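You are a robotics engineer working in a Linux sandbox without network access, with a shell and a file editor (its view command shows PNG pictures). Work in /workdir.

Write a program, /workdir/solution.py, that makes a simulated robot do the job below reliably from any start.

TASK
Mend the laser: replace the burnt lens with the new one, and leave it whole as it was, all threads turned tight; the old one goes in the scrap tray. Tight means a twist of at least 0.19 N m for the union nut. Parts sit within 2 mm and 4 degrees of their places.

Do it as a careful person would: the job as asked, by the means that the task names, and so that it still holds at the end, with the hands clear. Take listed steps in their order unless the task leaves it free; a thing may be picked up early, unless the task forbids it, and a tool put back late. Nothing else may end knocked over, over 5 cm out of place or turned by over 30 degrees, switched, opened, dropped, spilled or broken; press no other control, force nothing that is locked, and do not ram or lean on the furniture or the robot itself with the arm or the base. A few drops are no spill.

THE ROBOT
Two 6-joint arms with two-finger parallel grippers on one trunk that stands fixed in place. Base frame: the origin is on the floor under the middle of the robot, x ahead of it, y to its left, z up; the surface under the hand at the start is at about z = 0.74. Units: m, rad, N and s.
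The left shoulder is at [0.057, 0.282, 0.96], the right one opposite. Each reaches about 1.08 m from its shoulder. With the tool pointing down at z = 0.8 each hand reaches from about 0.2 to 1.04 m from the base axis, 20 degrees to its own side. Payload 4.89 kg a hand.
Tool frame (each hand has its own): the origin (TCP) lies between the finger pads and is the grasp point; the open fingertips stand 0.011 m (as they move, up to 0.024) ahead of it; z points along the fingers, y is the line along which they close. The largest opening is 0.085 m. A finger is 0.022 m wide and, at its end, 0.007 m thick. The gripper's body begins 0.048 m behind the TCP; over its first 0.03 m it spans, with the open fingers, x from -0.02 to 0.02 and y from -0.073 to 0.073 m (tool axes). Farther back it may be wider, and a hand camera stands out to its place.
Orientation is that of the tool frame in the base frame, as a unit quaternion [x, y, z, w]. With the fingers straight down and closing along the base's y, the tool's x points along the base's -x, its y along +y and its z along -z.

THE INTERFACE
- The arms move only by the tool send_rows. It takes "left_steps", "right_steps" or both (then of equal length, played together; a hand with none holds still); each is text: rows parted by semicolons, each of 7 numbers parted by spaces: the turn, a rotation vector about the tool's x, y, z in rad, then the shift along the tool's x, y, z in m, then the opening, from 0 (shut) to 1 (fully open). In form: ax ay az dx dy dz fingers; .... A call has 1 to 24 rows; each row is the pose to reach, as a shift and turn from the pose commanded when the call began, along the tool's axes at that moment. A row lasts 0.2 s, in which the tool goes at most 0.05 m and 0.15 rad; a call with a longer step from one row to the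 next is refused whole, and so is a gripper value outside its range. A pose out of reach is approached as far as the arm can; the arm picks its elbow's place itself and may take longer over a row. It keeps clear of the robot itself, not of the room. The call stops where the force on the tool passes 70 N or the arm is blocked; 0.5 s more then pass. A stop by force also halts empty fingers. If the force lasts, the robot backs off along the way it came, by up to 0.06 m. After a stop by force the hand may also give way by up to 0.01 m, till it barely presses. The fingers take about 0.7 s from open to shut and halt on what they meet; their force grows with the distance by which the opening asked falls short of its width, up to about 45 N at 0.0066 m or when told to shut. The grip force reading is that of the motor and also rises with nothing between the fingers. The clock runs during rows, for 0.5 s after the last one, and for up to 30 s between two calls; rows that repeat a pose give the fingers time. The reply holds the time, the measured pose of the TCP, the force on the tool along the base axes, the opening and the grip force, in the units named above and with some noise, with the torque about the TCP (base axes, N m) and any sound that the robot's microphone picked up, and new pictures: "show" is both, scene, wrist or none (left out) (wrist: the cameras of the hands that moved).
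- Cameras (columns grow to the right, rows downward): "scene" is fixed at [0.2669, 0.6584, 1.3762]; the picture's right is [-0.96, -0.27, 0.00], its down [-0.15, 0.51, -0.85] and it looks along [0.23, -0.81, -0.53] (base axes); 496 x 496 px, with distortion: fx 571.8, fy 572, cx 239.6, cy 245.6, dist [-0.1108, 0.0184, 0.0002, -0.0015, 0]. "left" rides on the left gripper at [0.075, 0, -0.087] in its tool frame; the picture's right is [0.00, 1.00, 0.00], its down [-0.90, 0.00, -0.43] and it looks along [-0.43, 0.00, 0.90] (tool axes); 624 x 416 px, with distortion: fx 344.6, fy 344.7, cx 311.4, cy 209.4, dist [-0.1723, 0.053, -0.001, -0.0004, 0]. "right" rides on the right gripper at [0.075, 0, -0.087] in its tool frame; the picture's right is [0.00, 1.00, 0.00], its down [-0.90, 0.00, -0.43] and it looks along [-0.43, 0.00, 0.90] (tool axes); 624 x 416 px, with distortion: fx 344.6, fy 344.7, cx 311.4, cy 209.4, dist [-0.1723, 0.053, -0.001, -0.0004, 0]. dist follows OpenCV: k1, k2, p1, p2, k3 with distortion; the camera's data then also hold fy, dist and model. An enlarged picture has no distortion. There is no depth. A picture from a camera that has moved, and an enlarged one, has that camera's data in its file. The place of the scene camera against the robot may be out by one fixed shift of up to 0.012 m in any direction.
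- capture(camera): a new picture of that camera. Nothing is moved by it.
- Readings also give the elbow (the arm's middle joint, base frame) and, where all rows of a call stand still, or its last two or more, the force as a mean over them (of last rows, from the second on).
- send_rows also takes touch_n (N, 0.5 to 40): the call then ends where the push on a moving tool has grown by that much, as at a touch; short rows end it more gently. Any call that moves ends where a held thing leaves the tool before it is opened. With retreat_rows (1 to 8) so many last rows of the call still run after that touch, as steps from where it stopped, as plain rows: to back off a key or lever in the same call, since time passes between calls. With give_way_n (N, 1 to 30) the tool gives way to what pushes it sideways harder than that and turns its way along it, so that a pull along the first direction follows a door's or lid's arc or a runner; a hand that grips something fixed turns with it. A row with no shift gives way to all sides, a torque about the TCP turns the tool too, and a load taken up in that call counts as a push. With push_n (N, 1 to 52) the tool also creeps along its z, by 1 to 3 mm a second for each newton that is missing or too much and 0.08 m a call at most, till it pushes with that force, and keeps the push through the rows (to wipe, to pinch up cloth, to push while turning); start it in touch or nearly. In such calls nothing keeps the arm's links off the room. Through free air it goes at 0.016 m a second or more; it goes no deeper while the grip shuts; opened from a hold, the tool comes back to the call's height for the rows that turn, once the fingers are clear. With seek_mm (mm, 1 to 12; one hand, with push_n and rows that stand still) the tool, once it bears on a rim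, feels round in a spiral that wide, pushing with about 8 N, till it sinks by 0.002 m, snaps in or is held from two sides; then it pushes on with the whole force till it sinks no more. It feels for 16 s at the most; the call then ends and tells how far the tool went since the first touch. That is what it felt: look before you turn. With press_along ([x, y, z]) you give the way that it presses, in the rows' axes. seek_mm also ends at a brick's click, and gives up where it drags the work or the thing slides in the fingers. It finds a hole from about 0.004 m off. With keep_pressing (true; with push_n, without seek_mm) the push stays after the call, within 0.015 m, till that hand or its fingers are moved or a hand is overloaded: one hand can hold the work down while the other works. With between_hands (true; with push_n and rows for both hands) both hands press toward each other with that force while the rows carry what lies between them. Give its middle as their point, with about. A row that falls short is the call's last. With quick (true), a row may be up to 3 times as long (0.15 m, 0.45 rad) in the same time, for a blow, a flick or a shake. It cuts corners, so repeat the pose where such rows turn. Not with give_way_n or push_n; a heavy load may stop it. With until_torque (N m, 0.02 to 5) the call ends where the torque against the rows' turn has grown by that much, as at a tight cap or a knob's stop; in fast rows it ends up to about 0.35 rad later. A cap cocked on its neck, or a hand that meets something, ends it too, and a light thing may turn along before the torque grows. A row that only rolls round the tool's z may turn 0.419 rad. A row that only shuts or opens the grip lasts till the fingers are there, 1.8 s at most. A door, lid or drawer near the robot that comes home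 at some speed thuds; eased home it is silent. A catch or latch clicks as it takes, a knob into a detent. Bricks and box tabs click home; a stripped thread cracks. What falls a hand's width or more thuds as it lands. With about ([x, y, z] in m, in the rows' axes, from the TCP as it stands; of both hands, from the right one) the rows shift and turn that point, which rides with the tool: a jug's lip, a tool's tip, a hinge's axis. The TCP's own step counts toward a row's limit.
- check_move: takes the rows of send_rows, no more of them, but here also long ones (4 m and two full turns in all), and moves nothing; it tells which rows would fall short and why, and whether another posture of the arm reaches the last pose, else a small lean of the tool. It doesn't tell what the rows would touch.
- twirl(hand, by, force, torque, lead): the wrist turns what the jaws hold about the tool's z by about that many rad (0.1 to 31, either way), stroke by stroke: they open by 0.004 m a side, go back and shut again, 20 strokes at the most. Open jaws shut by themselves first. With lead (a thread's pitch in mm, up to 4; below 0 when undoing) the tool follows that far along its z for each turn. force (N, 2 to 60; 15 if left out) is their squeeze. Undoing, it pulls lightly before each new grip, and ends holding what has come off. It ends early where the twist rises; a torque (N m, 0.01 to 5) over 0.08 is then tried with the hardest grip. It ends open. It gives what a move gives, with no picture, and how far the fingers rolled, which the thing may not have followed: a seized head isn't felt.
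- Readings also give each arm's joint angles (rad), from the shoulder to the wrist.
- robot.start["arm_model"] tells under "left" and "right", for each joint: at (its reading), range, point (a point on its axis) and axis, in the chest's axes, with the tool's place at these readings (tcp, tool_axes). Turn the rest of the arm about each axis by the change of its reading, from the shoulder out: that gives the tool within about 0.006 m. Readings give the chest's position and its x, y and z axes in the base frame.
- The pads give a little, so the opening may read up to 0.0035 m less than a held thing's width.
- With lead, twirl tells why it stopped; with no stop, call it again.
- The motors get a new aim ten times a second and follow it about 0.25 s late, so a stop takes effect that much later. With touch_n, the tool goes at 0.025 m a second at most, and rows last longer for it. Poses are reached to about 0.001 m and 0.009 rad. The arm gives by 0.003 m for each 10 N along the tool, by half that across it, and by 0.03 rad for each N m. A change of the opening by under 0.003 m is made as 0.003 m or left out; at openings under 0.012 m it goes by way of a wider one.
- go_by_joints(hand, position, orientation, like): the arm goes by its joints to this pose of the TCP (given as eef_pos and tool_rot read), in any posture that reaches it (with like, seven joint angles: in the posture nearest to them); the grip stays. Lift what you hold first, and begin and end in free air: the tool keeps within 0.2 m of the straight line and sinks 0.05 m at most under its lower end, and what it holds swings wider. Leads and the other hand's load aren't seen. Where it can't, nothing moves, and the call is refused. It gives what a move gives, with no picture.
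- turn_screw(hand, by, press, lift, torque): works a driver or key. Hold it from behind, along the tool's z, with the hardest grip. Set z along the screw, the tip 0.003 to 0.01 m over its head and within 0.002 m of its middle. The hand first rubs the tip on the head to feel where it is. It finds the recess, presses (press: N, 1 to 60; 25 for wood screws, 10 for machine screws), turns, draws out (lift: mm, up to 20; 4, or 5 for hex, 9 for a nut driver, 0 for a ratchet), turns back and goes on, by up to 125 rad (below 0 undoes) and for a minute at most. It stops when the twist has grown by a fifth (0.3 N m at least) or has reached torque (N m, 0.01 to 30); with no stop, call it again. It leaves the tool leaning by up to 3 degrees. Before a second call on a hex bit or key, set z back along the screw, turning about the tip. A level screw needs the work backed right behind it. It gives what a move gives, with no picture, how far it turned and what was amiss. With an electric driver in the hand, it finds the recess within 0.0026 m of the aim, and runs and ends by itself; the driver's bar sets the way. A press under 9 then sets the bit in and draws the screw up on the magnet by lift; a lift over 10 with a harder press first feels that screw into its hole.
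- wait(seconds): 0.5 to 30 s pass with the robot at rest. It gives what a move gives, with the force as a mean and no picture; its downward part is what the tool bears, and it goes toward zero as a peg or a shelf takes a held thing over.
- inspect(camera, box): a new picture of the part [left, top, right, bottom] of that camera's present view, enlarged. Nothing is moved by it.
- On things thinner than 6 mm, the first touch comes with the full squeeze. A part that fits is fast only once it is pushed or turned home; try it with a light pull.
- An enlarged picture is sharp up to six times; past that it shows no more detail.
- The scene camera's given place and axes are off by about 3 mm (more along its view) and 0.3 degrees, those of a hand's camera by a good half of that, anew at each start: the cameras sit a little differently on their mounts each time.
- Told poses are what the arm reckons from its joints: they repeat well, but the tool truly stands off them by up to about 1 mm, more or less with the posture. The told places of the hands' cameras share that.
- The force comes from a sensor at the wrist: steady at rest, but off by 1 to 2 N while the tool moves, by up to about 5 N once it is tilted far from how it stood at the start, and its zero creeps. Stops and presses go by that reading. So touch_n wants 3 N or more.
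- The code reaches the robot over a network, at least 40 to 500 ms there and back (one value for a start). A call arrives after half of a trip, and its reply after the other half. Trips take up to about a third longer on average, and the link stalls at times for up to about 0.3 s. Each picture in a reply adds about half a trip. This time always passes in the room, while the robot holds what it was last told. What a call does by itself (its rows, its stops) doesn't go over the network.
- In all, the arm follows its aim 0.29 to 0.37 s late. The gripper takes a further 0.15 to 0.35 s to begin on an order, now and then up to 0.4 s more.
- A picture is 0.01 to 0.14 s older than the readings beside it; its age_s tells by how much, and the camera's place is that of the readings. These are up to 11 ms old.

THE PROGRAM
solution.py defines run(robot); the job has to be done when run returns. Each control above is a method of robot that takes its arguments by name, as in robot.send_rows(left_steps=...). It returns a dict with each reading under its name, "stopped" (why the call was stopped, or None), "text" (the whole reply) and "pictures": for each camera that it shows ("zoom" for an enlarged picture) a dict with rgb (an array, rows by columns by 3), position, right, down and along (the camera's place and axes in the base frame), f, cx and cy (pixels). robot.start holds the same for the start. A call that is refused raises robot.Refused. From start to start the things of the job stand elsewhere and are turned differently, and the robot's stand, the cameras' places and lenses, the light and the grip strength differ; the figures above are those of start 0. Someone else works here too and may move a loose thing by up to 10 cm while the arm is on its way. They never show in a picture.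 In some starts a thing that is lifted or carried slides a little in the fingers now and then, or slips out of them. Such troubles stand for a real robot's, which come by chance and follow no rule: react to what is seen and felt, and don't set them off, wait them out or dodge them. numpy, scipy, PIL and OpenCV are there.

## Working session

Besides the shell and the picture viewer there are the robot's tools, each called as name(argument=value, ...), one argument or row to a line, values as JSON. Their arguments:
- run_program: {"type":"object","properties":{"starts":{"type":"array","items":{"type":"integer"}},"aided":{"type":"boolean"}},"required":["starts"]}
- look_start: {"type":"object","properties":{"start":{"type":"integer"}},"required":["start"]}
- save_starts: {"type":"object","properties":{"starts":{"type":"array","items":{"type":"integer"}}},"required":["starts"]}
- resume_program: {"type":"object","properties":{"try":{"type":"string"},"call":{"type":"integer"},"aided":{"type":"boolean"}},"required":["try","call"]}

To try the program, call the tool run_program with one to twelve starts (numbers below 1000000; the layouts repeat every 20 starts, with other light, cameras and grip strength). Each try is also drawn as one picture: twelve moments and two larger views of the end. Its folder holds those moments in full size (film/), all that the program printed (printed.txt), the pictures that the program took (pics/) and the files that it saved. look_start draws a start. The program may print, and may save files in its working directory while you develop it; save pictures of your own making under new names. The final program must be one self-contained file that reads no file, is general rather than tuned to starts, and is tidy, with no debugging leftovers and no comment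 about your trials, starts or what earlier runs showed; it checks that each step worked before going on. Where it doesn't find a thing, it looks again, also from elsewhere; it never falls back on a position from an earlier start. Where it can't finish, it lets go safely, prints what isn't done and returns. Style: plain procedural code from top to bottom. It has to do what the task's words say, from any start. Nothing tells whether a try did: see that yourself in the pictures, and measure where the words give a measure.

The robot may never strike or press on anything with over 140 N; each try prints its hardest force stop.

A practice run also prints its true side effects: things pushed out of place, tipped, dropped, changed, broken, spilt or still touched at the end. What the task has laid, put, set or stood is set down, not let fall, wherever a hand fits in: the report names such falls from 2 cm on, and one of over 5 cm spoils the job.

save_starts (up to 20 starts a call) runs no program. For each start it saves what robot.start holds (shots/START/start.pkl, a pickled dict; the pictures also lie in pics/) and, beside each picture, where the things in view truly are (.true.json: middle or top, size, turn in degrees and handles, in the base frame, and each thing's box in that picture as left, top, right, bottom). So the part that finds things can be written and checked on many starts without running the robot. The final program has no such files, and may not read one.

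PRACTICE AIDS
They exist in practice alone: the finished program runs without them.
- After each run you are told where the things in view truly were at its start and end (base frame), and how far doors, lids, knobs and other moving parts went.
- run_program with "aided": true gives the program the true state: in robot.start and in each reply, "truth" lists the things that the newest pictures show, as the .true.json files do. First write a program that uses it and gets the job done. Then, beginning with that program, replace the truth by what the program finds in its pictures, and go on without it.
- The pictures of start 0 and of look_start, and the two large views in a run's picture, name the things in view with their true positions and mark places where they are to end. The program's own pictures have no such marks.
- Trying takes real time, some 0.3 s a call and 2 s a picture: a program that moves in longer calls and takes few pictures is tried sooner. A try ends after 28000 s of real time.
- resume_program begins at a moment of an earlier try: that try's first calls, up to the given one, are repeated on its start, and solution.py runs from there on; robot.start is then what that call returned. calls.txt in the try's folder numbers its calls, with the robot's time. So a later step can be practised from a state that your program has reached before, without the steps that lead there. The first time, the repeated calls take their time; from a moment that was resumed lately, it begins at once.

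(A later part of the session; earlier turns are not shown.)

```bash
cd /workdir && sed -n 800,1140p main.py
```

```text
    move(job, position + 0.9 * back, yaw, lean)
    if move(job, position, step=0.005, touch_n=5):
        raise Slipped
    return thing


def look_at_load(job):
    """Measure where the held pile sits in the fingers. A change of tilt is believed only when it is plain."""
    x, y, z = job.turn.as_matrix().T
    pics = [take_picture(job)]
    load = load_at(job, job.position, job.turn)
    for span in (0.004, 0.01):
        shifts = [span * x, 0.002 * y, span * z]
        thing, agreement = fit_rims(pics, load, shifts)
        tilted, tilted_agreement = fit_rims(pics, load, shifts, [20 * span * y])
        if tilted_agreement > agreement and tilted.axis @ load.axis < np.cos(0.0006 / load.pile.height):
            thing, agreement = tilted, tilted_agreement
        if agreement > 0.1:
            back = job.turn.inv()
            job.held = thing_at(load.pile, back.apply(thing.foot - job.position) * [1, 0, 1], back.apply(thing.axis))
            return True
    return False


def lift(job, rise):
    """Raise the pile that was just gripped. If an upright one does not come along as it should, lower it again."""
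    start, gripped = job.aim, job.held
    upright, most_slide = load_at(job, job.position, job.turn).upright, 0.002 + gripped.pile.grip / 4
    move(job, start + rise * UP, step=0.008)
    if upright and not (look_at_load(job) and np.linalg.norm(job.held.foot - gripped.foot) < most_slide):
        move(job, start, step=0.002, touch_n=4)
        raise Slipped


def take(job, thing):
    """Pick a pile up from the table or from the head."""
    yaw, lean, width = choose_grip(job, thing)
    job.failed_grips.append(tool_turn(yaw, lean).as_matrix())
    close_on(job, reach_for(job, thing, yaw, lean, width), width)
    job.failed_grips = []
    lift(job, 0.016 if thing.pile.names[0] in job.loose else job.table + thing.pile.clear + 0.012 - thing.low)
    job.loose.pop(thing.pile.names[0], None)


def position_for(job, place, yaw, lean):
    """The TCP's position at which the held pile is over a place, with the lowest of pile and fingers level with it."""
    load = load_at(job, np.zeros(3), tool_turn(yaw, lean))
    return place - [*load.middle[:2], min(load.low, -0.022 * np.cos(lean) - 0.011 * abs(np.sin(lean)))]


def let_go(job):
    """Open the fingers gently, a little at first, and draw them straight up."""
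    width, rise = job.width, load_at(job, job.position, job.turn).high + 0.03 - job.position[2]
    job.held = None
    for gap in (0.004, 0.014):
        set_fingers(job, width + gap)
    move(job, job.aim + rise * UP, step=0.015)


def set_down(job, place, yaw, lean):
    """Set the held pile down on the table or in the tray. Returns False, still holding it, if something is beneath."""
    travel(job, position_for(job, place + 0.03 * UP, yaw, lean), yaw, lean)
    if load_at(job, job.position, job.turn).upright:
        look_at_load(job)
    for level, step in ((0.006, 0.004), (-0.014, 0.001), (-0.034, 0.001)):
        if move(job, position_for(job, place + level * UP, yaw, lean), step=step, touch_n=4):
            break
    if job.position[2] > position_for(job, place, yaw, lean)[2] + 0.009:
        return False
    job.loose[job.held.pile.names[0]] = load_at(job, job.position, job.turn)
    let_go(job)
    return True


def park(job):
    """Set the held pile down on free table, as nearly upright as the hand can turn it."""
    for lean in [righting_lean(job.held.axis, job.lean)] * 3 + [0.0]:
        pose = parking_pose(job, lean)
        if pose and set_down(job, *pose, lean):
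            return
        if pose:
            job.wood[apart(job.cells, pose[0]) < 0.04] = False
    raise Stuck('there is no free place on the table to park a part')


def resting_level(job, pile):
    """The height of a pile's foot when it is put on the head; the nut then rests on top of its thread."""
    return job.table + pile.seat + (THREAD_LENGTH if pile.names[0] == 'nut' else 0)


def seat_on_head(job):
    """Lower the held pile onto the head till it bears on its seat. Returns whether it got there."""
    def pose(nudge, level):
        yaw, lean = np.clip(job.yaw, STROKE_YAWS[0], 3.0), righting_lean(job.held.axis, job.lean)
        return position_for(job, np.array([*job.head[:2], level]) + nudge, yaw, lean), yaw, lean

    seat, above = resting_level(job, job.held.pile), job.table + job.held.pile.clear + 0.012
    travel(job, *pose(0, above))
    for nudge in [0, 0, *circle(0.002, 0, 6)]:
        look_at_load(job)
        move(job, *pose(nudge, above))
        touched = (move(job, *pose(nudge, seat + 0.006), step=0.004, touch_n=4)
                   or move(job, *pose(nudge, seat - 0.005), step=0.001, touch_n=4))
        level = load_at(job, job.position, job.turn).foot[2]
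        if not touched or level < seat + 0.002:
            return touched
        above = level + 0.005
        move(job, job.aim + 0.005 * UP)
    return False


def recover(job):
    """After a slip or a missed grip, open the fingers, rise clear and map the table anew."""
    job.held = None
    set_fingers(job, max(job.opening, job.width + 0.004))
    set_fingers(job, max(job.opening, 0.07))
    travel(job, *search_views(job)[0])
    job.tray = spot_tray(job, take_picture(job)) or job.tray


# ---------------------------------------------------------------- the thread

def comes_free(job, nut):
    """Pull lightly on the nut if it is near the top of its thread. If the thread still holds it, go back."""
    if nut.foot[2] < resting_level(job, nut.pile) - 0.001:
        return False
    before = job.position[2]
    send(job, [[0, 0, 0, 0, 0, -0.002], [0, 0, 0, 0, 0, -0.004], [0, 0, 0, 0, 0, -0.004]])
    if job.position[2] > before + 0.0025:
        return True
    send(job, [[0, 0, 0, 0, 0, 0.004]])
    return False


def nut_at(job, level):
    """The nut on its thread, with its foot as near to a level as the thread allows."""
    nut = on_seat(job, 'nut')
    return thing_at(nut.pile, nut.foot + np.clip(level - nut.foot[2], 0, THREAD_LENGTH) * UP)


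def unscrew(job, level):
    """Undo the nut, whose foot is at this level, by half turns till it comes free, and lift it off."""
    nut = nut_at(job, level)
    width = 2 * nut.pile.radius
    close_on(job, reach_for(job, nut, STROKE_YAWS[0], 0.0, width), width)
    for stroke in range(15):
        if comes_free(job, nut):
            lift(job, job.table + nut.pile.clear + 0.012 - load_at(job, job.position, job.turn).low)
            return
        if stroke:
            job.held = None
            set_fingers(job, width + 0.014)
            roll(job, -np.pi)
            close_on(job, nut, width)
        roll(job, np.pi, PITCH / 2)
        nut = nut_at(job, nut.foot[2] + PITCH / 2)
    raise Stuck('the nut does not come off its thread')


def tighten(job, zero):
    """Build up the last twist in small steps and read it at rest, as the wrist relaxes after a stop."""
    for _ in range(6):
        if job.twist - zero > TIGHT or roll(job, -0.09, step=0.004, until_torque=TIGHT + 0.05 + zero - job.twist):
            break
    for _ in range(20):
        if job.twist - zero > TIGHT:
            return True
        roll(job, -0.005)
    return False


def screw_on(job):
    """Run the nut that rests on its thread down by half turns and tighten it. Returns the twist reached."""
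    nut = nut_at(job, np.inf)
    width = 2 * nut.pile.radius
    reach_for(job, nut, STROKE_YAWS[1], 0.0, width)
    for _ in range(14):
        zero = job.twist
        try:
            close_on(job, nut, width)
            send(job, [[0, 0, 0, 0, 0, 0.001]])
            if roll(job, -np.pi, -PITCH / 2, step=0.14, until_torque=0.12) and tighten(job, zero):
                twist = job.twist - zero
                let_go(job)
                return twist
            nut = nut_at(job, nut.foot[2] - PITCH / 2)
        except Slipped:
            pass
        job.held = None
        set_fingers(job, width + 0.014)
        roll(job, STROKE_YAWS[1] - job.yaw)
        move(job, grip_position(nut, job.yaw, 0.0), STROKE_YAWS[1], 0.0)
    raise Stuck('the nut does not get tight')


# ---------------------------------------------------------------- the steps

def take_off(job, names):
    """Take these parts off the head and park them."""
    thing = on_seat(job, *names)
    for _ in range(TRIES):
        try:
            if names == ('nut',):
                unscrew(job, thing.foot[2])
            else:
                take(job, thing)
            park(job)
        except Slipped:
            recover(job)
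        thing = find_on_head(job, names)
        if thing is None:
            return
    raise Stuck(f'the {names[0]} could not be taken off')


def set_in_tray(job):
    """Set the held pile down in the middle of the scrap tray, and look again if something is beneath it."""
    for _ in range(3):
        locate_tray(job)
        place = job.tray[0] + TRAY_FLOOR * UP
        poses = [(position_for(job, place, yaw, lean), yaw, lean) for yaw in job.yaw + YAWS for lean in LEANS]
        (_, yaw, lean), _ = roomiest(job, poses, room(job, height_map(job), poses, job.width + 0.014))
        if set_down(job, place, yaw, lean):
            return
    raise Stuck('the burnt lens could not be set down in the scrap tray')


def scrap(job, names):
    """Take the burnt lens from the head, or from wherever it has got to, and see that it ends in the scrap tray."""
    thing = None
    for _ in range(TRIES):
        try:
            take(job, thing or find_on_head(job, names) or locate(job, names))
            set_in_tray(job)
        except Slipped:
            recover(job)
            thing = None
            continue
        locate_tray(job)
        thing = locate(job, names)
        if beyond_tray(job, thing.middle) < -0.005 and thing.low < job.table + 0.012:
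            return
    raise Stuck('the burnt lens could not be brought to the scrap tray')


def put_on(job, names):
    """Fetch these parts from the table and seat them on the head, lowest first."""
    askew = None
    for _ in range(TRIES + 3 * len(names)):
        thing, askew = askew or locate(job, names), None
        try:
            take(job, thing)
            if not (thing.upright and seat_on_head(job)):
                park(job)
                continue
            let_go(job)
        except Slipped:
            recover(job)
        thing = find_on_head(job, names)
        if thing is None:
            continue
        job.loose.pop(names[0], None)
        if apart(thing.foot, job.head) > 0.0018 or thing.foot[2] > resting_level(job, thing.pile) + 0.002:
            askew = thing
        else:
            names = names[len(thing.pile.names):]
            if not names:
                return
    raise Stuck(f'the {names[0]} could not be seated')


def fasten(job, names):
    """Screw the nut down and see that it is tight on its seat."""
    twist = screw_on(job)
    nut = find_on_head(job, names)
    if nut is None or nut.foot[2] > job.table + nut.pile.seat + 0.002:
        raise Stuck('the nut is tight but not down on its seat')
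    print(f'The nut is on its seat and tight at {twist:.2f} N m.')


def survey(job, names):
    """Find and measure the head, and make sure that the new lens and the scrap tray are there."""
    park_left_arm(job.robot)
    job.head = find_head(job)
    measure_head(job)
    locate(job, names)
    locate_tray(job)


def withdraw(job):
    """Set down whatever is still held, and take the open hand up and away from the head."""
    try:
        if job.held:
            park(job)
    except Exception:
        job.held = None
        for _ in range(10):
            if move(job, job.aim - 0.03 * UP, step=0.004, touch_n=4):
                break
    set_fingers(job, max(job.opening, job.width + 0.014))
    move(job, [*job.aim[:2], max(job.aim[2], job.table + 0.3)], step=0.025)


def run(robot):
    job = SimpleNamespace(robot=robot, opening=FULL_OPENING, held=None, failed_grips=[], camera_error=np.zeros(3),
                          table=0.74, head=None, tray=None, loose={}, cells=None, wood=None, ever_bare=None,
                          shoulder=np.array(robot.start['chest position']) + [0.06, -0.42, 0])
    note_readings(job, robot.start)
    set_aim(job, job.position, job.turn)
    steps = [('find the head, the new lens and the scrap tray', survey, ('new lens',)),
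             ('unscrew the nut', take_off, ('nut',)),
             ('take the rings and cones off', take_off, STACK),
             ('put the burnt lens in the scrap tray', scrap, ('burnt lens',)),
             ('fit the new lens', put_on, ('new lens',)),
             ('put the rings and cones back', put_on, STACK),
             ('put the nut back', put_on, ('nut',)),
             ('tighten the nut', fasten, ('nut',))]
    try:
        while steps:
            _, step, names = steps[0]
            step(job, names)
            steps.pop(0)
        print('The laser is mended.')
    except Exception as trouble:
        print(f'Stopped: {str(trouble) or "a part slipped"}. Not done: {"; ".join(name for name, _, _ in steps)}.')
    withdraw(job)
```

```bash
cd /workdir && cat edge.py edge_sum.py dev.py drop.py ev.sh e.sh lg.sh; ls runs | grep 032; ls runs/032_start11000 | head -20
```

```text
"""development only: drops the nut again and again along its carry. 11xxx parks as before, 12xxx away from the edge"""
import sys,os,numpy as np,traceback
sys.path.insert(0,'/workdir')
import dev
def patch(spy):
    M=dev.M; start=int(os.getcwd().split('start')[-1].split('_')[0]); rng=np.random.default_rng(start)
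    M.EDGE=0.0 if start<12000 else 0.25
    orig=spy.__getattr__('send_rows'); st={}
    def send_rows(**kw):
        if st.get('armed'):
            st['armed']=False; job=dev.S['job']; rows=[r.split() for r in kw['right_steps'].split(';')]
            j=int(rng.integers(0,len(rows))); rows=rows[:j+2]; rows+=[list(rows[-1]) for _ in range(9)]
            for i in range(j,j+5): rows[i][6]='%.4f'%min((job.width+0.005)/0.085,1)
            kw['right_steps']=';'.join(' '.join(r) for r in rows[:24]); r=orig(**kw); r['stopped']='injected'; return r
        return orig(**kw)
    spy.send_rows=send_rows
    nut=('nut',)
    def settle(job):
        for _ in range(8):
            try:
                thing=M.locate(job,nut); M.take(job,thing)
                if thing.upright: return
                M.park(job)
            except M.Slipped: M.recover(job)
        raise M.Stuck('no upright nut')
    def take_off(job,names):
        M.unscrew(job,M.on_seat(job,'nut').foot[2])
        for k in range(6):
            place,yaw=M.parking_pose(job,0.0); top=job.table+job.held.pile.clear+.012
            A=M.position_for(job,np.array([*job.head[:2],top]),yaw,0.0); B=M.position_for(job,np.array([*place[:2],top]),yaw,0.0)
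            C=M.position_for(job,place+.02*M.UP,yaw,0.0)
            mode=rng.choice(['off','on','down'],p=[.4,.4,.2]); a,b={'off':(A,B),'on':(B,A),'down':(B,C)}[mode]
            M.travel(job,a,yaw); st['armed']=True; rel=lambda p:np.round((np.array(p)-job.head)*1000).astype(int).tolist()
            try: M.move(job,b,step=.025)
            except M.Slipped: pass
            dev.log('DROP',mode,'park',rel(place)[:2],'at',rel(job.position)); M.recover(job)
            on=M.find_on_head(job,nut); t=dev.S['full']['union nut']
            dev.log('LAND',rel(t['centre']),t['tilt'])
            if on:
                dev.log('ONHEAD')
                try: M.unscrew(job,on.foot[2]) if on.foot[2]<job.table+.067 else M.take(job,on)
                except M.Slipped: M.recover(job); settle(job)
            else: settle(job)
            dev.log('GOT')
        raise M.Stuck('experiment over')
    M.take_off=take_off
def run(robot): dev.run(robot,patch)
import glob,sys,re
for f in sorted(glob.glob('runs/%s_start*/log.txt'%sys.argv[1])):
    t=' '.join(l.strip() for l in open(f) if re.match(r'\s*(DROP|LAND|GOT|ONHEAD)',l))
    print(f[9:-8],t.replace(', ',',').replace('DROP ','\n   ').replace('LAND','->').replace('park ',''))
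"""development wrapper: logs calls, fits and truth; the program itself is main.py"""
import sys, time, pickle, functools, importlib, traceback, numpy as np
sys.path.insert(0,'/workdir')
import main as M
np.set_printoptions(precision=4,suppress=True,linewidth=250)
LOG=[]; S={'n':0,'clock':0,'truth':{},'pics':[], 'depth':0,'full':{}}
def log(*a):
    with open('log.txt','a') as f: f.write('  '*S['depth']+' '.join(str(x) for x in a)+'\n')
NAMES={'union nut':'nut','outer cone':'cone','inner cone':'inner','powder ring':'powder','seal ring':'seal','new lens':'new','burnt lens':'burnt','scrap tray':'tray'}
class Spy:
    Refused=Exception
    def __init__(s,r): s.r=r; s.start=r.start; s.Refused=r.Refused; s.truth(r.start)
    def truth(s,r):
        t=r.get('truth') or []
        if isinstance(t,dict): t=t.get('things',[])
        out=[]
        for o in t:
            if o['name'] in NAMES and 'centre' in o:
                c=o.get('centre',o.get('top')); v=(round(c[0]*1000),round(c[1]*1000),round(o['foot_top_z'][0]*1000) if 'foot_top_z' in o else c[2],o.get('tilt'))
                if S['truth'].get(o['name'])!=v: out.append('%s%s'%(NAMES[o['name']],v))
                S['truth'][o['name']]=v; S['full'][o['name']]=o
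        if out: log('TRUTH',*out)
    def __getattr__(s,name):
        fn=getattr(s.r,name)
        def call(**kw):
            r=fn(**kw); S['n']+=1; S['clock']=r.get('clock',0)
            ex=[l for l in r['text'].split('\n') if not l.startswith(('left_','right_','chest','clock')) and 'joints allow' not in l and 'pics/' not in l and l.strip()]
            opts={k:v for k,v in kw.items() if 'steps' not in k}; rows=kw.get('right_steps','')
            if 'right_eef_pos' in r:
                log('#%d t%.1f'%(S['n'],S['clock']),name[:4],opts or '','n%d'%len(rows.split(';')) if rows else '','p',np.round(np.array(r['right_eef_pos'])*1000,1),'F',r['right_ft_force'],'Tz',r['right_wrist_torque'][2],'w',r['right_width'],'g',r['right_grasp_force'],'|'.join(ex)[:230])
            else: log('#%d'%S['n'],name,'|'.join(ex)[:300])
            s.truth(r); return r
        return call
def short(x):
    if isinstance(x,np.ndarray): return str(np.round(x*1000,1)) if x.size<=3 else 'arr'
    if isinstance(x,(tuple,list)): return '('+', '.join(short(v) for v in x)+')' if len(x)<7 else 'list%d'%len(x)
    if isinstance(x,dict): return '{}'
    if isinstance(x,(float,np.floating)): return '%.3f'%x
    if hasattr(x,'robot'): return ''
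    if hasattr(x,'pile'): return '<%s foot %s tilt %.0f hd %.0f>'%('+'.join(n.split()[0] for n in x.pile.names),short(x.foot),np.degrees(np.arccos(np.clip(x.axis[2],-1,1))),np.degrees(np.arctan2(x.axis[1],x.axis[0])))
    return str(x)
def trace(name,head=True,after=None):
    if not hasattr(M,name): return
    fn=getattr(M,name)
    @functools.wraps(fn)
    def w(*a,**k):
        if head: log('>>',name,*[short(x) for x in a]); S['depth']+=1
        t=time.process_time()
        try: r=fn(*a,**k)
        except Exception as e:
            if head: S['depth']-=1
            log('!!',name,type(e).__name__,e); raise
        if head: S['depth']-=1
        if r is not None or after or not head: log('<<',name,short(r),after(*a) if after else '','cpu%.1f'%(time.process_time()-t))
        return r
    setattr(M,name,w)
def setup():
    importlib.reload(M)
    for n in ('find_head','locate','locate_tray','find_on_head','take','park','set_down','seat_on_head','unscrew','screw_on','recover','take_off','put_on','let_go','lift','reach_for','scrap','withdraw'): trace(n)
    trace('measure_head',after=lambda j:'head %s table %.4f cam %s'%(short(j.head),j.table,short(j.camera_error)))
    trace('look_at_load',False,after=lambda j:'foot %s tilt %.1f'%(short(j.held.foot),np.degrees(np.arctan2(-j.held.axis[0],-j.held.axis[2]))))
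    for n in ('spot_tray','parking_pose','choose_grip','blobs'): trace(n,False)
    rec=M.recognise; fr=M.fit_rims
    def recognise(pics,guesses,span,**k):
        S['quiet']=True; t=time.process_time(); r=rec(pics,guesses,span,**k); m=0
        if r is not None:
            q,a=fr(pics,r,np.eye(3)*.001,blurs=(.6,)); l=M.likeness(pics,r,np.zeros((1,3)))[0]; m=a*l*(np.mean([len(M.rims_in_view(p,r)[0]) for p in pics])/400)**.4
        S['quiet']=False; log('<< recognise n%d'%len(guesses),short(r),'merit %.3f'%m,'pic%d'%len(S['pics']),'cpu%.1f'%(time.process_time()-t)); return r
    def fit_rims(*a,**k):
        r=fr(*a,**k)
        if not S.get('quiet'): log('<< fit_rims',short(r))
        return r
    M.recognise=recognise; M.fit_rims=fit_rims
    tp=M.take_picture
    def take(job,*a,**k):
        p=tp(job,*a,**k); S['job']=job; h=job.held
        S['pics'].append(dict(n=S['n'],cam=job.camera_error.copy(),truth=dict(S['truth']),full=dict(S['full']),held=h and (h.pile.names,h.foot,h.axis),position=job.position.copy(),quat=job.turn.as_quat(),width=job.width)); return p
    M.take_picture=take
def finish():
    job=S.get('job')
    pickle.dump(dict(pics=S['pics'],job={k:v for k,v in vars(job).items() if k!='robot'} if job else None),open('dump.pkl','wb'))
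def run(robot,patch=None):
    setup(); spy=Spy(robot)
    if patch: patch(spy)
    try: M.run(spy)
    except Exception: log(traceback.format_exc()); print(traceback.format_exc()[-600:])
    finish()
"""development only: lets go of a carried part once, to practise the recovery. start = 1000*(phase+1) + anything"""
import sys,os,numpy as np
sys.path.insert(0,'/workdir')
import dev
PH=[('nut',0),('seal ring',0),('burnt lens',0),('new lens',1),('seal ring',1),('nut',1)]
def patch(spy):
    M=dev.M; start=int(os.getcwd().split('start')[-1].split('_')[0]); rng=np.random.default_rng(start)
    if 7000<=start<10000: return topple(spy,start,rng)
    if not 1000<=start<7000: return
    name,late=PH[start//1000-1]; st=dict(late=0,done=False,k=int(rng.integers(0,2))+(1 if late else 0))
    po=M.put_on
    def put_on(job,names): st['late']=1; return po(job,names)
    M.put_on=put_on
    orig=spy.__getattr__('send_rows')
    def send_rows(**kw):
        job=dev.S.get('job')
        if job and job.held and not st['done'] and job.held.pile.names[0]==name and st['late']==late and 'touch_n' not in kw:
            rows=[r.split() for r in kw['right_steps'].split(';')]
            if np.linalg.norm(np.array(rows[-1][3:6],float))>0.012:
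                st['k']-=1
                if st['k']<0:
                    st['done']=True; j=int(rng.integers(0,len(rows))); rows=rows[:j+2]; rows+=[list(rows[-1]) for _ in range(9)]
                    for i in range(j,j+5): rows[i][6]='%.4f'%min((job.width+0.005)/0.085,1)
                    dev.log('INJECT',name,late,'row',j); kw['right_steps']=';'.join(' '.join(r) for r in rows[:24])
                    r=orig(**kw); r['stopped']='injected'; return r
        return orig(**kw)
    spy.send_rows=send_rows
def topple(spy,start,rng):
    M=dev.M; name=['nut','seal ring','new lens'][start//1000-7]; st={}
    def wrap(fn):
        def w(job,*a):
            if job.held.pile.names[0]!=name or st: return fn(job,*a)
            st['done']=1; lean=(rng.choice([-1,1]) if name=='seal ring' else -1)*{'nut':1.1,'seal ring':.7,'new lens':1.15}[name]
            M.travel(job,[*job.aim[:2],max(job.aim[2],job.table+.12)],job.yaw)
            place,yaw=M.parking_pose(job,lean) or M.parking_pose(job,lean*.75); h={'nut':.015,'seal ring':rng.uniform(.01,.05),'new lens':rng.uniform(.06,.12)}[name]
            M.travel(job,M.position_for(job,place+h*M.UP,yaw,lean),yaw,lean); dev.log('INJECT topple',name,h)
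            job.held=None; M.set_fingers(job,job.width+.006); M.set_fingers(job,.085); raise M.Slipped
        return w
    M.park=wrap(M.park); M.seat_on_head=wrap(M.seat_on_head)
def run(robot): dev.run(robot,patch)
#!/bin/bash
# ev.sh run [from to]: main events
awk -v a=${2:-0} -v b=${3:-9999} '{ if (match($0,/#[0-9]+ /)) n=substr($0,RSTART+1,RLENGTH-2)+0; if (n>=a && n<=b && $0 ~ />> (take_off|put_on|scrap|screw_on|locate |recover|take |set_down|seat_on|withdraw)|recognise|!!|INJECT|choose_grip|heard|seat_on_head|set_down False|passed|blocked|out of reach/) print n, $0 }' runs/$1/log.txt | sed 's/  */ /g; s/ cpu[0-9.]*//; s/#[0-9]* t.* w / w /' | cut -c1-${4:-140}
#!/bin/bash
# e.sh run [n]: short event list from the injection on
n=$(./ev.sh $1 | grep INJECT | head -1 | cut -d' ' -f1)
./ev.sh $1 ${2:-$n} ${3:-9999} 120 | grep -v -e '>> take ' -e '!! \(take\|park\) Slipped' -e '>> locate' -e 'heard: thud' -e '>> seat_on' -e '>> set_down' -e '>> recover' -e 'seat_on_head True' -e 'choose_grip (.*, 0.000' | sed 's/<< //; s/recognise //; s/ hd 0>/>/; s/merit /m/; s/foot //' 
#!/bin/bash
# lg.sh run from to  (call numbers)
awk -v a=$2 -v b=$3 '{ if (match($0,/#[0-9]+ /)) n=substr($0,RSTART+1,RLENGTH-2)+0; if (n>=a && n<=b) print }' runs/$1/log.txt | sed 's/tray([^)]*None) tray([^)]*)//; s/send //; s/  */ /g; s/(right hand): //; s/, \[ 0. 0. 1000.\]//; s/ cpu[0-9.]*//; s/the force on the tool changed by as much as was asked.*/TOUCH/' | grep -v -e 'TRUTH *$' -e 'capture taken' | cut -c1-${4:-170}
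032_start11000
032_start11001
032_start11002
032_start11003
032_start11004
032_start11006
032_start12000
032_start12001
032_start12002
032_start12003
032_start12004
032_start12006
calls.txt
dump.pkl
film
film.png
log.txt
pics
printed.txt
solution.py
```

```bash
cd /workdir && for s in 11002 11004 11006 12006 12002; do echo "=== $s"; cat runs/032_start$s/printed.txt | tail -5; tail -25 runs/032_start$s/log.txt | cut -c1-220; done
```

```text
=== 11002
Stopped: a part slipped. Not done: unscrew the nut; take the rings and cones off; put the burnt lens in the scrap tray; fit the new lens; put the rings and cones back; put the nut back; tighten the nut.
    #185 capture taken
    << fit_rims (<nut foot [315.3 -97.8 756.7] tilt 0 hd 2>, 0.212)
    << fit_rims (<nut foot [315.4 -97.8 756.6] tilt 0 hd 1>, 0.212)
    << look_at_load True foot [ 0.3 -0.  57.2] tilt 0.1 cpu0.1
GOT
<< parking_pose ([301.9   1.8 740.8], 0.077)  cpu0.2
#186 t332.1 send  n6 p [315.4 -97.6 920.4] F [0.1, -0.4, -1.0] Tz 0.0 w 0.03 g 1.9 stopped in row 5 (right hand): the held thing left the tool; the commanded pose is now the measured one
TRUTH nut(314, -99, 740, 0)
>> withdraw 
  >> park 
    << parking_pose ([301.9   1.8 740.8], 0.076)  cpu0.2
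    >> set_down  [301.9   1.8 740.8] 0.076 0.002
      #187 t333.5 send  n2 p [314.9 -97.3 962.9] F [0.3, -0.4, -0.3] Tz 0.0 w 0.0 g 21.4 
    !! set_down Slipped 
  !! park Slipped 
  #188 t336.0 send {'touch_n': 4} n8 p [315.2 -97.5 932.9] F [-0.4, -0.7, -0.1] Tz 0.01 w 0.0 g 21.4 
  #189 t338.4 send {'touch_n': 4} n8 p [315.1 -97.4 903. ] F [0.0, -0.4, -0.2] Tz 0.02 w 0.0 g 21.4 
  #190 t340.9 send {'touch_n': 4} n8 p [315.  -97.4 872.8] F [0.0, -0.5, -0.2] Tz 0.01 w 0.0 g 21.8 
  #191 t343.4 send {'touch_n': 4} n8 p [315.2 -97.5 843. ] F [0.2, -0.6, -0.2] Tz 0.02 w 0.0 g 21.2 
  TRUTH nut(327, -16, 740, 0)
  #192 t345.8 send {'touch_n': 4} n8 p [315.1 -97.5 813.3] F [-0.5, -0.6, -0.2] Tz 0.03 w 0.0 g 20.5 
  #193 t348.2 send {'touch_n': 4} n8 p [315.2 -97.3 783.3] F [0.0, -0.6, -0.5] Tz 0.01 w 0.0 g 21.3 
  #194 t350.5 send {'touch_n': 4} n8 p [315.2 -97.6 764.3] F [0.5, -0.6, 0.3] Tz 0.02 w 0.0 g 20.7 stops so far: 1, the hardest at 70 N|stopped in row 8 (right hand): the force on the tool passed its limit at 70 N (the r
  #195 t352.2 send  n2 p [315.2 -97.5 764.7] F [0.1, 0.2, 0.8] Tz 0.02 w 0.014 g 0.1 stops so far: 1, the hardest at 70 N
  #196 t355.4 send  n12 p [ 315.1  -97.7 1040.9] F [0.1, -0.3, -0.4] Tz -0.01 w 0.014 g 0.1 stops so far: 1, the hardest at 70 N
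=== 11004
Stopped: a part slipped. Not done: unscrew the nut; take the rings and cones off; put the burnt lens in the scrap tray; fit the new lens; put the rings and cones back; put the nut back; tighten the nut.
    #136 capture taken
    << fit_rims (<nut foot [589.   -5.4 756.1] tilt 0 hd 0>, 0.261)
    << fit_rims (<nut foot [589.   -5.4 756.1] tilt 0 hd -86>, 0.261)
    << look_at_load True foot [-0.2 -0.  58. ] tilt -0.0 cpu0.1
GOT
<< parking_pose ([364.9 -79.8 740. ], -1.195)  cpu0.2
#137 t253.8 send  n6 p [588.6  -5.5 963.2] F [0.0, 0.2, 0.1] Tz 0.0 w 0.0475 g 0.1 heard: thud|stopped in row 6 (right hand): the held thing left the tool; the commanded pose is now the measured one
TRUTH nut(572, -9, 739, 164)
>> withdraw 
  >> park 
    << parking_pose ([364.9 -79.8 740. ], -1.193)  cpu0.2
    >> set_down  [364.9 -79.8 740. ] -1.193 -0.000
      #138 t257.0 send  n10 p [365.1 -80.1 962.4] F [0.1, -0.1, 0.4] Tz 0.02 w 0.0 g 22.8 
      TRUTH nut(584, 51, 740, 90)
    !! set_down Slipped 
  !! park Slipped 
  #139 t259.5 send {'touch_n': 4} n8 p [365.4 -79.9 933. ] F [-0.7, -0.5, 0.8] Tz 0.02 w 0.0 g 22.5 
  #140 t262.0 send {'touch_n': 4} n8 p [365.2 -80.  903.1] F [-0.3, -0.1, 0.5] Tz 0.03 w 0.0 g 22.6 
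  #141 t264.5 send {'touch_n': 4} n8 p [365.5 -80.  872.7] F [0.0, -0.3, 0.8] Tz 0.04 w 0.0 g 22.4 
  #142 t267.0 send {'touch_n': 4} n8 p [365.6 -79.6 843. ] F [0.0, -0.3, 0.6] Tz 0.03 w 0.0 g 22.6 
  #143 t269.5 send {'touch_n': 4} n8 p [365.2 -79.7 812.4] F [-0.6, -0.3, 0.6] Tz 0.02 w 0.0 g 22.9 
  #144 t272.1 send {'touch_n': 4} n8 p [365.4 -80.6 783. ] F [-0.7, -0.4, 0.6] Tz 0.02 w 0.0 g 22.8 
  #145 t274.3 send {'touch_n': 4} n8 p [365.6 -80.4 763.7] F [-0.4, -0.4, 1.0] Tz 0.04 w 0.0 g 22.9 stopped in row 7 (right hand): the force on the tool changed by as much as was asked; the commanded pose now lies on the
  #146 t276.0 send  n2 p [365.6 -80.4 764.1] F [-0.1, 0.0, 2.2] Tz 0.03 w 0.014 g 0.1 
  #147 t279.3 send  n12 p [ 365.5  -79.6 1040. ] F [0.2, -0.5, -0.1] Tz 0.01 w 0.014 g 0.1 
=== 11006
Stopped: a part slipped. Not done: unscrew the nut; take the rings and cones off; put the burnt lens in the scrap tray; fit the new lens; put the rings and cones back; put the nut back; tighten the nut.
    #108 capture taken
    << fit_rims (<nut foot [432.7  69.7 754.9] tilt 0 hd -150>, 0.226)
    << fit_rims (<nut foot [432.4  69.5 754.9] tilt 0 hd 34>, 0.227)
    << look_at_load True foot [-0.5  0.  58.1] tilt -0.0 cpu0.2
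GOT
<< parking_pose ([653.5  41.3 739.3], 0.599)  cpu0.2
#109 t188.8 send  n6 p [432.3  69.1 963. ] F [-0.4, 0.4, 0.3] Tz -0.01 w 0.0473 g 0.1 heard: thud|stopped in row 6 (right hand): the held thing left the tool; the commanded pose is now the measured one
TRUTH nut(432, 69, 751, 0)
>> withdraw 
  >> park 
    << parking_pose ([653.5  41.3 739.3], 0.599)  cpu0.2
    >> set_down  [653.5  41.3 739.3] 0.599 -0.001
      #110 t191.8 send  n9 p [652.9  41.  962.2] F [0.2, -0.6, 1.0] Tz -0.02 w 0.0 g 29.7 
      TRUTH nut(432, 69, 740, 0)
    !! set_down Slipped 
  !! park Slipped 
  #111 t194.2 send {'touch_n': 4} n8 p [653.3  40.7 932. ] F [0.0, 0.3, 0.9] Tz 0.0 w 0.0 g 29.9 
  #112 t196.6 send {'touch_n': 4} n8 p [653.2  40.8 902.3] F [-0.3, 0.4, 0.8] Tz -0.02 w 0.0 g 29.6 
  #113 t199.0 send {'touch_n': 4} n8 p [653.2  40.9 872.3] F [-0.4, 0.1, 0.1] Tz -0.02 w 0.0 g 30.0 
  #114 t201.3 send {'touch_n': 4} n8 p [653.2  40.8 842.4] F [0.2, -0.2, 0.6] Tz -0.01 w 0.0 g 30.0 
  #115 t203.7 send {'touch_n': 4} n8 p [652.9  40.7 812.6] F [0.3, 0.5, 0.7] Tz -0.02 w 0.0 g 29.7 
  #116 t206.1 send {'touch_n': 4} n8 p [653.1  40.9 782.7] F [0.2, -0.3, 0.9] Tz -0.03 w 0.0 g 30.2 
  #117 t208.2 send {'touch_n': 4} n8 p [653.   40.7 763. ] F [1.0, 0.2, 1.4] Tz -0.02 w 0.0 g 29.9 stopped in row 8 (right hand): the force on the tool changed by as much as was asked; the commanded pose now lies on the 
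  #118 t209.6 send  n2 p [653.   40.6 763.4] F [0.8, -0.4, 2.0] Tz -0.03 w 0.014 g 0.0 
  #119 t212.7 send  n12 p [ 653.4   40.2 1039.2] F [-0.2, 0.2, 0.6] Tz -0.01 w 0.014 g 0.0 
=== 12006
Stopped: a part slipped. Not done: unscrew the nut; take the rings and cones off; put the burnt lens in the scrap tray; fit the new lens; put the rings and cones back; put the nut back; tighten the nut.
    #141 capture taken
    << fit_rims (<nut foot [623.5 -50.1 755.7] tilt 0 hd -126>, 0.309)
    << fit_rims (<nut foot [623.5 -50.4 755.6] tilt 0 hd 86>, 0.311)
    << look_at_load True foot [ 0.4 -0.  58.1] tilt -0.0 cpu0.2
GOT
<< parking_pose ([638.4  52.5 739.8], 0.899)  cpu0.2
#142 t260.8 send  n6 p [623.3 -49.8 926. ] F [0.3, -0.3, 0.1] Tz 0.01 w 0.0 g 2.9 stopped in row 5 (right hand): the held thing left the tool; the commanded pose is now the measured one
TRUTH nut(625, -49, 740, 0)
>> withdraw 
  >> park 
    << parking_pose ([638.4  52.5 739.8], 0.899)  cpu0.2
    >> set_down  [638.4  52.5 739.8] 0.899 -0.000
      #143 t262.3 send  n2 p [623.1 -49.8 962.7] F [-0.1, -0.3, 0.2] Tz -0.01 w 0.0 g 22.8 
    !! set_down Slipped 
  !! park Slipped 
  #144 t264.7 send {'touch_n': 4} n8 p [623.3 -49.7 932.9] F [0.2, 0.0, 0.8] Tz 0.02 w 0.0 g 23.3 
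  #145 t267.2 send {'touch_n': 4} n8 p [623.3 -49.6 902.8] F [0.3, -0.2, 0.6] Tz 0.02 w 0.0 g 22.1 
  #146 t269.7 send {'touch_n': 4} n8 p [623.3 -49.6 873.2] F [0.4, -0.2, 0.3] Tz 0.02 w 0.0 g 22.4 
  #147 t272.2 send {'touch_n': 4} n8 p [623.2 -50.3 842.9] F [0.6, -0.3, 0.8] Tz 0.02 w 0.0 g 22.6 
  #148 t274.7 send {'touch_n': 4} n8 p [623.3 -50.2 813.4] F [0.2, -0.2, 1.0] Tz 0.02 w 0.0 g 22.8 
  #149 t276.9 send {'touch_n': 4} n8 p [623.5 -50.  794.7] F [0.4, 0.0, 1.2] Tz 0.01 w 0.0 g 22.2 stopped in row 7 (right hand): the force on the tool changed by as much as was asked; the commanded pose now lies on the r
  #150 t283.0 send  n2 p [623.6 -50.  796. ] F [-0.6, -0.6, 5.2] Tz 0.0 w 0.006 g 0.1 
  TRUTH nut(624, -49, 740, 0)
  #151 t285.9 send  n10 p [ 623.1  -50.  1039.2] F [0.4, -0.2, -1.5] Tz 0.03 w 0.006 g 0.1 
  TRUTH nut(623, -50, 983, 0)
=== 12002
Stopped: experiment over. Not done: unscrew the nut; take the rings and cones off; put the burnt lens in the scrap tray; fit the new lens; put the rings and cones back; put the nut back; tighten the nut.
    << look_at_load True foot [-0.2  0.  58.4] tilt -0.0 cpu0.3
GOT
>> withdraw 
  >> park 
    << parking_pose ([ 645.8 -167.4  740.3], -1.498)  cpu0.3
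    >> set_down  [ 645.8 -167.4  740.3] -1.498 -0.000
      #635 t1141.9 send  n6 p [634.5 -46.8 964.2] F [1.0, 0.3, -2.4] Tz -0.02 w 0.0576 g 28.1 
      #636 t1143.9 send  n5 p [ 645.1 -167.6  963.6] F [1.0, 0.3, -2.3] Tz 0.0 w 0.0576 g 27.3 
      #637 t1145.9 send  n6 p [ 645.6 -166.7  828.5] F [0.3, -0.1, -1.6] Tz 0.0 w 0.0576 g 28.0 
      #638 capture taken
      TRUTH new(417, 96, 740, 0) nut(645, -166, 770, 0)
      << fit_rims (<nut foot [ 646.2 -166.8  770.1] tilt 0 hd 0>, 0.262)
      << fit_rims (<nut foot [ 646.2 -166.8  770.1] tilt 0 hd -86>, 0.263)
      << look_at_load True foot [-0.1  0.  58.4] tilt -0.0 cpu0.3
      #639 t1148.9 send {'touch_n': 4} n7 p [ 646.2 -166.8  804.4] F [1.2, -0.1, -2.0] Tz 0.01 w 0.0576 g 27.9 
      TRUTH nut(646, -166, 746, 0)
      #640 t1151.7 send {'touch_n': 4} n20 p [ 646.4 -166.9  798.4] F [0.5, 0.1, 0.1] Tz 0.02 w 0.0576 g 27.7 stopped in row 10 (right hand): the force on the tool changed by as much as was asked; the commanded pose now 
      TRUTH nut(646, -166, 740, 0)
      >> let_go 
        #641 t1153.3 send  n2 p [ 646.4 -166.9  798.4] F [0.6, 0.3, 0.0] Tz 0.01 w 0.062 g 0.0 
        #642 t1155.0 send  n2 p [ 646.4 -166.9  798.4] F [0.6, 0.2, -0.2] Tz 0.02 w 0.072 g 0.0 
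        #643 t1156.5 send  n3 p [ 646.1 -166.9  841.1] F [0.7, -0.1, -0.6] Tz 0.0 w 0.072 g 0.0 
    << set_down True  cpu0.3
  #644 t1158.2 send  n2 p [ 646.1 -166.9  841. ] F [0.8, 0.0, -0.7] Tz 0.0 w 0.0852 g 0.1 
  #645 t1160.8 send  n8 p [ 645.2 -167.  1040.2] F [1.1, 0.1, -1.3] Tz 0.0 w 0.0852 g 0.0 
```

```bash
cd /workdir && python edge_sum.py 032 | cut -c1-200; for s in 11000 ; do echo "=== $s"; n=$(grep -n 'LAND' runs/032_start$s/log.txt | tail -1 | cut -d: -f1); tail -n +$n runs/032_start$s/log.txt | grep -v -e 'capture taken' -e fit_rims | sed 's/  */ /g; s/ Tz.*g [0-9.]*//' | cut -c1-200 | head -120; done
```

```text
start11000 
   on [-115,4] at [-23,0,224] -> [-129,2,35] 0 GOT 
   off [-85,109] at [-85,109,223] -> [-88,114,35] 0 GOT 
   off [-115,4] at [-45,1,222] -> [-12,15,148] 32
start11001 
   down [-116,5] at [-116,4,127] -> [-117,4,36] 0 GOT 
   on [64,125] at [21,42,224] -> [107,-12,30] 90 GOT 
   off [124,20] at [41,7,222] -> [63,193,29] 90 GOT 
   down [-116,-10] at [-116,-10,151] -> [-57,208,30] 90 GOT 
   off [64,125] at [64,125,222] -> [66,116,36] 0 GOT 
   down [-116,5] at [-117,5,102] -> [-117,5,36] 0 GOT
start11002 
   on [-112,7] at [-45,3,223] -> [-212,0,28] 89 GOT
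start11003 
   on [-115,5] at [-23,0,224] -> [-17,-252,28] 90 GOT 
   down [-55,125] at [-56,126,151] -> [-62,139,35] 0 GOT 
   off [-115,5] at [-69,2,222] -> [35,740,-711] 90
start11004 
   down [-115,5] at [-115,4,103] -> [-99,-15,35] 0 GOT 
   down [110,80] at [110,80,175] -> [109,79,35] 0 GOT
start11006 
   off [-117,6] at [-117,6,224] -> [-97,5,36] 0 GOT
start12000 
   on [81,110] at [28,37,224] -> [119,168,35] 180 GOT 
   down [51,140] at [51,140,79] -> [51,139,35] 0 GOT 
   on [-54,140] at [-9,23,224] -> [-31,131,29] 90 GOT 
   off [-9,155] at [-5,89,224] -> [-216,224,29] 89 GOT 
   on [-54,140] at [-18,46,223] -> [-110,288,28] 90 GOT 
   on [-39,140] at [-1,0,223] -> [-32,159,35] 180 GOT
start12001 
   off [126,21] at [126,19,223] -> [157,59,35] 180 GOT 
   on [126,6] at [21,2,223] -> [13,15,148] 32
start12002 
   off [125,3] at [75,0,224] -> [145,-6,29] 90 GOT 
   on [110,63] at [36,20,223] -> [158,23,35] 180 GOT 
   on [110,-27] at [22,-5,223] -> [196,-38,44] 138 GOT 
   off [260,3] at [118,0,223] -> [177,-67,35] 180 GOT 
   on [155,-42] at [88,-24,223] -> [154,-42,201] 0 GOT 
   off [245,-12] at [220,-12,222] -> [154,-42,201] 0 GOT
start12003 
   off [49,141] at [16,46,224] -> [15,1,147] 24
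start12004 
   on [108,79] at [72,53,224] -> [173,101,35] 180 GOT 
   on [153,139] at [0,0,223] -> [13,15,148] 32
start12006 
   down [123,-26] at [123,-25,104] -> [122,-25,35] 0 GOT 
   on [108,-131] at [77,-94,224] -> [93,-113,35] 0 GOT
=== 11000
LAND [-12, 15, 148] 32
>> locate (nut)
 #153 t312.7 send n1 p [479.5 65.6 930. ] F [-0.2, -0.3, -0.3] 
 TRUTH inner(479, 66, 849, 0)
 #154 t316.2 send n12 p [ 478.9 65.2 1070.2] F [0.1, 0.2, -0.5] 
 << blobs list11 cpu0.0
 #156 t318.3 send n2 p [ 479. 65.3 1070.1] F [0.3, 0.0, -0.7] 
 #157 t320.2 send n4 p [500.1 124.5 940.5] F [-0.3, 0.0, -0.3] 
 #158 t321.5 send n1 p [500.2 124.2 940.5] F [-0.2, 0.2, 0.0] 
 #160 t325.7 send n12 p [499.5 124.7 940.2] F [0.3, 0.2, -0.5] 
 TRUTH powder(480, 65, 837, 0) cone(479, 66, 859, 0) nut(480, 65, 809, 0)
 << recognise n18 None merit 0.000 pic35 cpu1.1
 #162 t329.1 send n2 p [499.5 124.7 940.2] F [0.2, 0.1, -0.4] 
 #163 t331.0 send n4 p [634.8 144.3 930.5] F [0.0, 0.1, -0.3] 
 #164 t332.5 send n2 p [634.9 144.5 859.9] F [0.6, 0.8, 0.5] 
 #165 t333.7 send n1 p [634.9 144.4 859.8] F [0.1, 0.5, 0.4] 
 #167 t337.8 send n12 p [634.8 144.3 859.8] F [0.1, 0.6, -0.1] 
 << recognise n18 None merit 0.000 pic37 cpu1.1
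 #169 t341.2 send n2 p [634.8 144.3 859.8] F [-0.3, 0.6, 0.0] 
 #170 t342.8 send n2 p [634.6 144.2 930.8] F [0.2, 0.1, -0.6] 
 #171 t345.1 send n6 p [449.2 8.7 940.1] F [0.3, 0.3, -0.1] 
 #172 t346.3 send n1 p [449.6 9. 940.1] F [0.4, 0.6, -0.4] 
 #174 t350.5 send n12 p [449.6 9.1 940.1] F [0.6, 0.4, 0.0] 
 << recognise n18 None merit 0.000 pic39 cpu1.0
 #176 t358.1 send n24 p [ 379.1 165.5 1069.8] F [0.5, -0.1, -0.8] 
 << blobs list7 cpu0.0
 #178 t360.3 send n2 p [ 379.1 165.5 1069.8] F [0.4, -0.3, -0.5] 
 #179 t362.5 send n5 p [434.3 79. 940.2] F [-0.4, 0.3, -0.1] 
 #180 t363.9 send n1 p [434.1 79.2 940.5] F [-0.4, 0.7, 0.2] 
 #182 t368.0 send n12 p [434.3 79.3 940.7] F [-0.3, -0.2, -0.2] 
 << recognise n18 None merit 0.000 pic42 cpu1.0
 #184 t371.3 send n2 p [434.3 79.3 940.7] F [-0.1, -0.1, -0.1] 
 #185 t373.6 send n6 p [489.3 274.9 929.7] F [-0.3, 0.4, 0.3] 
 #186 t375.1 send n2 p [489.7 274.7 860.3] F [-0.1, 0.6, 0.2] 
 #187 t376.3 send n1 p [489.7 274.7 860.5] F [-0.2, 0.3, 0.1] 
 #189 t380.6 send n12 p [490. 274.3 860.5] F [-0.1, 0.2, -0.7] 
 << recognise n18 None merit 0.000 pic44 cpu0.1
 #191 t382.9 send n2 p [490. 274.3 860.5] F [-0.1, -0.1, -0.7] 
 #192 t384.4 send n2 p [489.9 274.3 930.1] F [0.1, 0.3, -0.6] 
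 #193 t387.1 send n8 p [249.4 126. 930.5] F [0.6, 0.7, -0.3] 
 #194 t388.6 send n2 p [249.1 124.8 861. ] F [0.1, 0.0, 0.3] 
 #195 t389.9 send n1 p [249.2 124.9 861.1] F [0.1, -0.1, 0.1] 
 #197 t394.1 send n12 p [249.1 124.9 860.5] F [0.5, 0.0, -0.2] 
 << recognise n18 None merit 0.000 pic46 cpu1.0
 #199 t397.4 send n2 p [249.6 125.1 930.2] F [0.4, 0.1, -0.9] 
 #200 t400.9 send n12 p [ 378.8 -34.9 1070.2] F [0.2, 0.1, -0.3] 
 << blobs list10 cpu0.0
 #202 t403.1 send n2 p [ 378.7 -34.7 1070. ] F [0.1, 0.2, -0.3] 
 #203 t405.0 send n4 p [424.4 34.6 940. ] F [0.6, 0.5, -0.3] 
 #204 t406.3 send n1 p [424.5 34.4 940. ] F [0.0, -0.1, -0.1] 
 #206 t410.5 send n12 p [424.1 34.4 939.8] F [0.0, 0.2, -0.4] 
 << recognise n18 None merit 0.000 pic49 cpu1.0
 #208 t413.6 send n2 p [424.2 34.4 939.8] F [0.0, 0.0, -0.1] 
 #209 t416.0 send n6 p [ 518.9 -176.3 929.9] F [0.1, 0.3, -0.2] 
 #210 t417.4 send n2 p [ 519.6 -175.3 860.7] F [0.0, 0.3, 0.2] 
 #211 t418.8 send n1 p [ 519.8 -175.6 860.4] F [0.3, 0.4, 0.2] 
 #213 t422.9 send n12 p [ 519.9 -175.4 860.4] F [0.4, 0.0, 0.0] 
 << recognise n18 None merit 0.000 pic51 cpu0.7
 #215 t425.9 send n2 p [ 519.9 -175.4 860.4] F [0.4, 0.0, 0.5] 
 #216 t427.4 send n2 p [ 519.4 -175.5 930.7] F [0.3, 0.1, -0.5] 
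 #217 t429.6 send n5 p [629.7 -40.7 929.7] F [-0.2, -0.5, -0.2] 
 #218 t431.1 send n2 p [629.1 -41.2 860.3] F [0.4, 0.3, 0.0] 
 #219 t432.4 send n1 p [629.9 -40.7 860.4] F [0.4, 0.5, 0.1] 
 #221 t436.4 send n12 p [629.9 -40.9 860.4] F [-0.1, 0.2, -0.5] 
 << recognise n18 None merit 0.000 pic53 cpu1.2
 #223 t439.8 send n2 p [629.7 -40.9 930.1] F [0.0, 0.2, -0.7] 
 #224 t445.8 send n24 p [ 428.4 64.6 1070.1] F [0.3, 0.0, -0.3] 
 << blobs list12 cpu0.0
 #226 t448.0 send n2 p [ 428.7 64.7 1069.8] F [0.8, -0.2, -0.7] 
 #227 t450.2 send n5 p [529.1 44.2 940.1] F [0.3, 0.2, 0.2] 
 #228 t451.5 send n1 p [529.2 44.1 940. ] F [-0.1, 0.1, 0.5] 
 #230 t455.6 send n12 p [529.3 44.4 940.2] F [-0.2, -0.1, 0.1] 
 << recognise n18 None merit 0.000 pic56 cpu1.1
 #232 t458.9 send n2 p [529.4 44.4 940.2] F [0.1, 0.1, 0.1] 
 << recognise n18 None merit 0.000 pic56 cpu0.0
 #233 t460.4 send n2 p [529.4 44.4 940.2] F [0.1, 0.0, 0.0] 
 #234 t463.3 send n8 p [249.1 23.9 930.6] F [0.4, -0.2, -0.2] 
 #235 t464.8 send n2 p [249.6 24. 861. ] F [-0.3, 0.3, 0.3] 
 #236 t466.1 send n1 p [249.5 23.9 860.9] F [-0.3, 0.5, 0.1] 
 #238 t470.2 send n12 p [249.6 24.3 860. ] F [-0.3, -0.2, -0.3] 
 << recognise n18 None merit 0.000 pic58 cpu0.9
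 #240 t473.4 send n2 p [249.9 24.5 930.6] F [0.1, 0.2, -0.6] 
 #241 t476.3 send n9 p [ 429.3 265.6 1070.4] F [0.0, 0.5, -1.0] 
 << blobs ((nut, [464.7 119.4 740.3]), (nut, [634.7 129.4 740.3]), (nut, [ 484.7 -175.6 740.3])) cpu0.0
 #243 t478.6 send n2 p [ 429.5 265.5 1070.1] F [-0.1, -0.2, -0.4] 
 #244 t480.7 send n5 p [465.2 119.9 940.1] F [0.4, 0.2, -0.4] 
 #245 t481.9 send n1 p [465.2 120. 939.8] F [0.0, 0.5, -0.3] 
 #247 t486.0 send n12 p [464.8 119.8 940.1] F [0.6, 0.3, -0.2] 
 << recognise n18 None merit 0.000 pic61 cpu1.0
 #249 t489.4 send n2 p [464.8 119.8 940.1] F [0.3, 0.4, -0.3] 
 #250 t492.0 send n8 p [ 484.8 -175.9 930.2] F [0.1, 0.2, -0.5] 
 #251 t493.5 send n2 p [ 484.8 -175.9 860.4] F [0.1, 0.1, 0.1] 
 #252 t494.8 send n1 p [ 484.8 -175.9 860.5] F [0.0, 0.0, 0.2] 
 #254 t498.9 send n12 p [ 485.2 -175.6 860.4] F [0.1, 0.3, 0.1] 
 << recognise n18 None merit 0.000 pic63 cpu1.0
 #256 t502.0 send n2 p [ 485.2 -175.4 929.8] F [-0.2, -0.3, -0.8] 
 #257 t503.9 send n4 p [ 429.6 -134.3 1070. ] F [-0.2, 0.4, -0.1] 
 << blobs list9 cpu0.0
 #259 t506.1 send n2 p [ 429.9 -134.2 1070.1] F [0.2, 0.5, -0.4] 
 #260 t508.9 send n8 p [564.9 104.3 929.4] F [0.6, 0.3, -0.3] 
 #261 t510.4 send n2 p [565.3 104.2 860.1] F [0.3, 0.1, 0.3] 
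 #262 t511.6 send n1 p [565.3 104.2 860.4] F [0.2, 0.0, -0.1] 
 #264 t515.8 send n12 p [565.4 104.2 860.3] F [0.0, 0.4, 0.1] 
 << recognise n18 None merit 0.000 pic66 cpu0.0
 #266 t518.0 send n2 p [565.4 104.2 860.3] F [0.1, 0.2, -0.1] 
 #267 t519.5 send n2 p [564.2 103.6 930.4] F [-0.2, 0.2, -0.7] 
 #268 t521.6 send n5 p [554.7 289.1 930.4] F [0.1, 0.2, -0.4] 
 #269 t523.1 send n2 p [555.1 289.4 861.2] F [0.1, -0.2, 0.0] 
 #270 t524.5 send n1 p [555.2 289.5 860.7] F [0.0, 0.1, -0.1] 
 #272 t528.8 send n12 p [554.9 289.8 860.2] F [0.3, 0.3, -0.1] 
 << recognise n18 None merit 0.000 pic68 cpu0.3
 #274 t531.4 send n2 p [554.9 289.8 860.3] F [0.0, 0.4, 0.0] 
 #275 t532.9 send n2 p [554. 289.1 930. ] F [0.3, 0.2, -1.1] 
 #276 t536.9 send n14 p [ 764.4 -205.6 929.8] F [-0.4, 0.9, 0.1] 
 #277 t538.3 send n2 p [ 764.1 -205.1 861. ] F [-2.5, 0.5, 3.8] 
 #278 t539.6 send n1 p [ 764.1 -205.3 860.8] F [-2.4, 0.6, 3.2] 
 #280 t543.7 send n12 p [ 764.5 -206.2 859.9] F [0.2, -0.1, -0.3] 
 << recognise n18 None merit 0.000 pic70 cpu1.2
 #282 t547.2 send n2 p [ 764.7 -205.8 929.8] F [0.4, -0.2, -0.8] 
 #283 t550.5 send n11 p [ 480.4 65.6 1070.4] F [0.5, 0.1, -0.4] 
```

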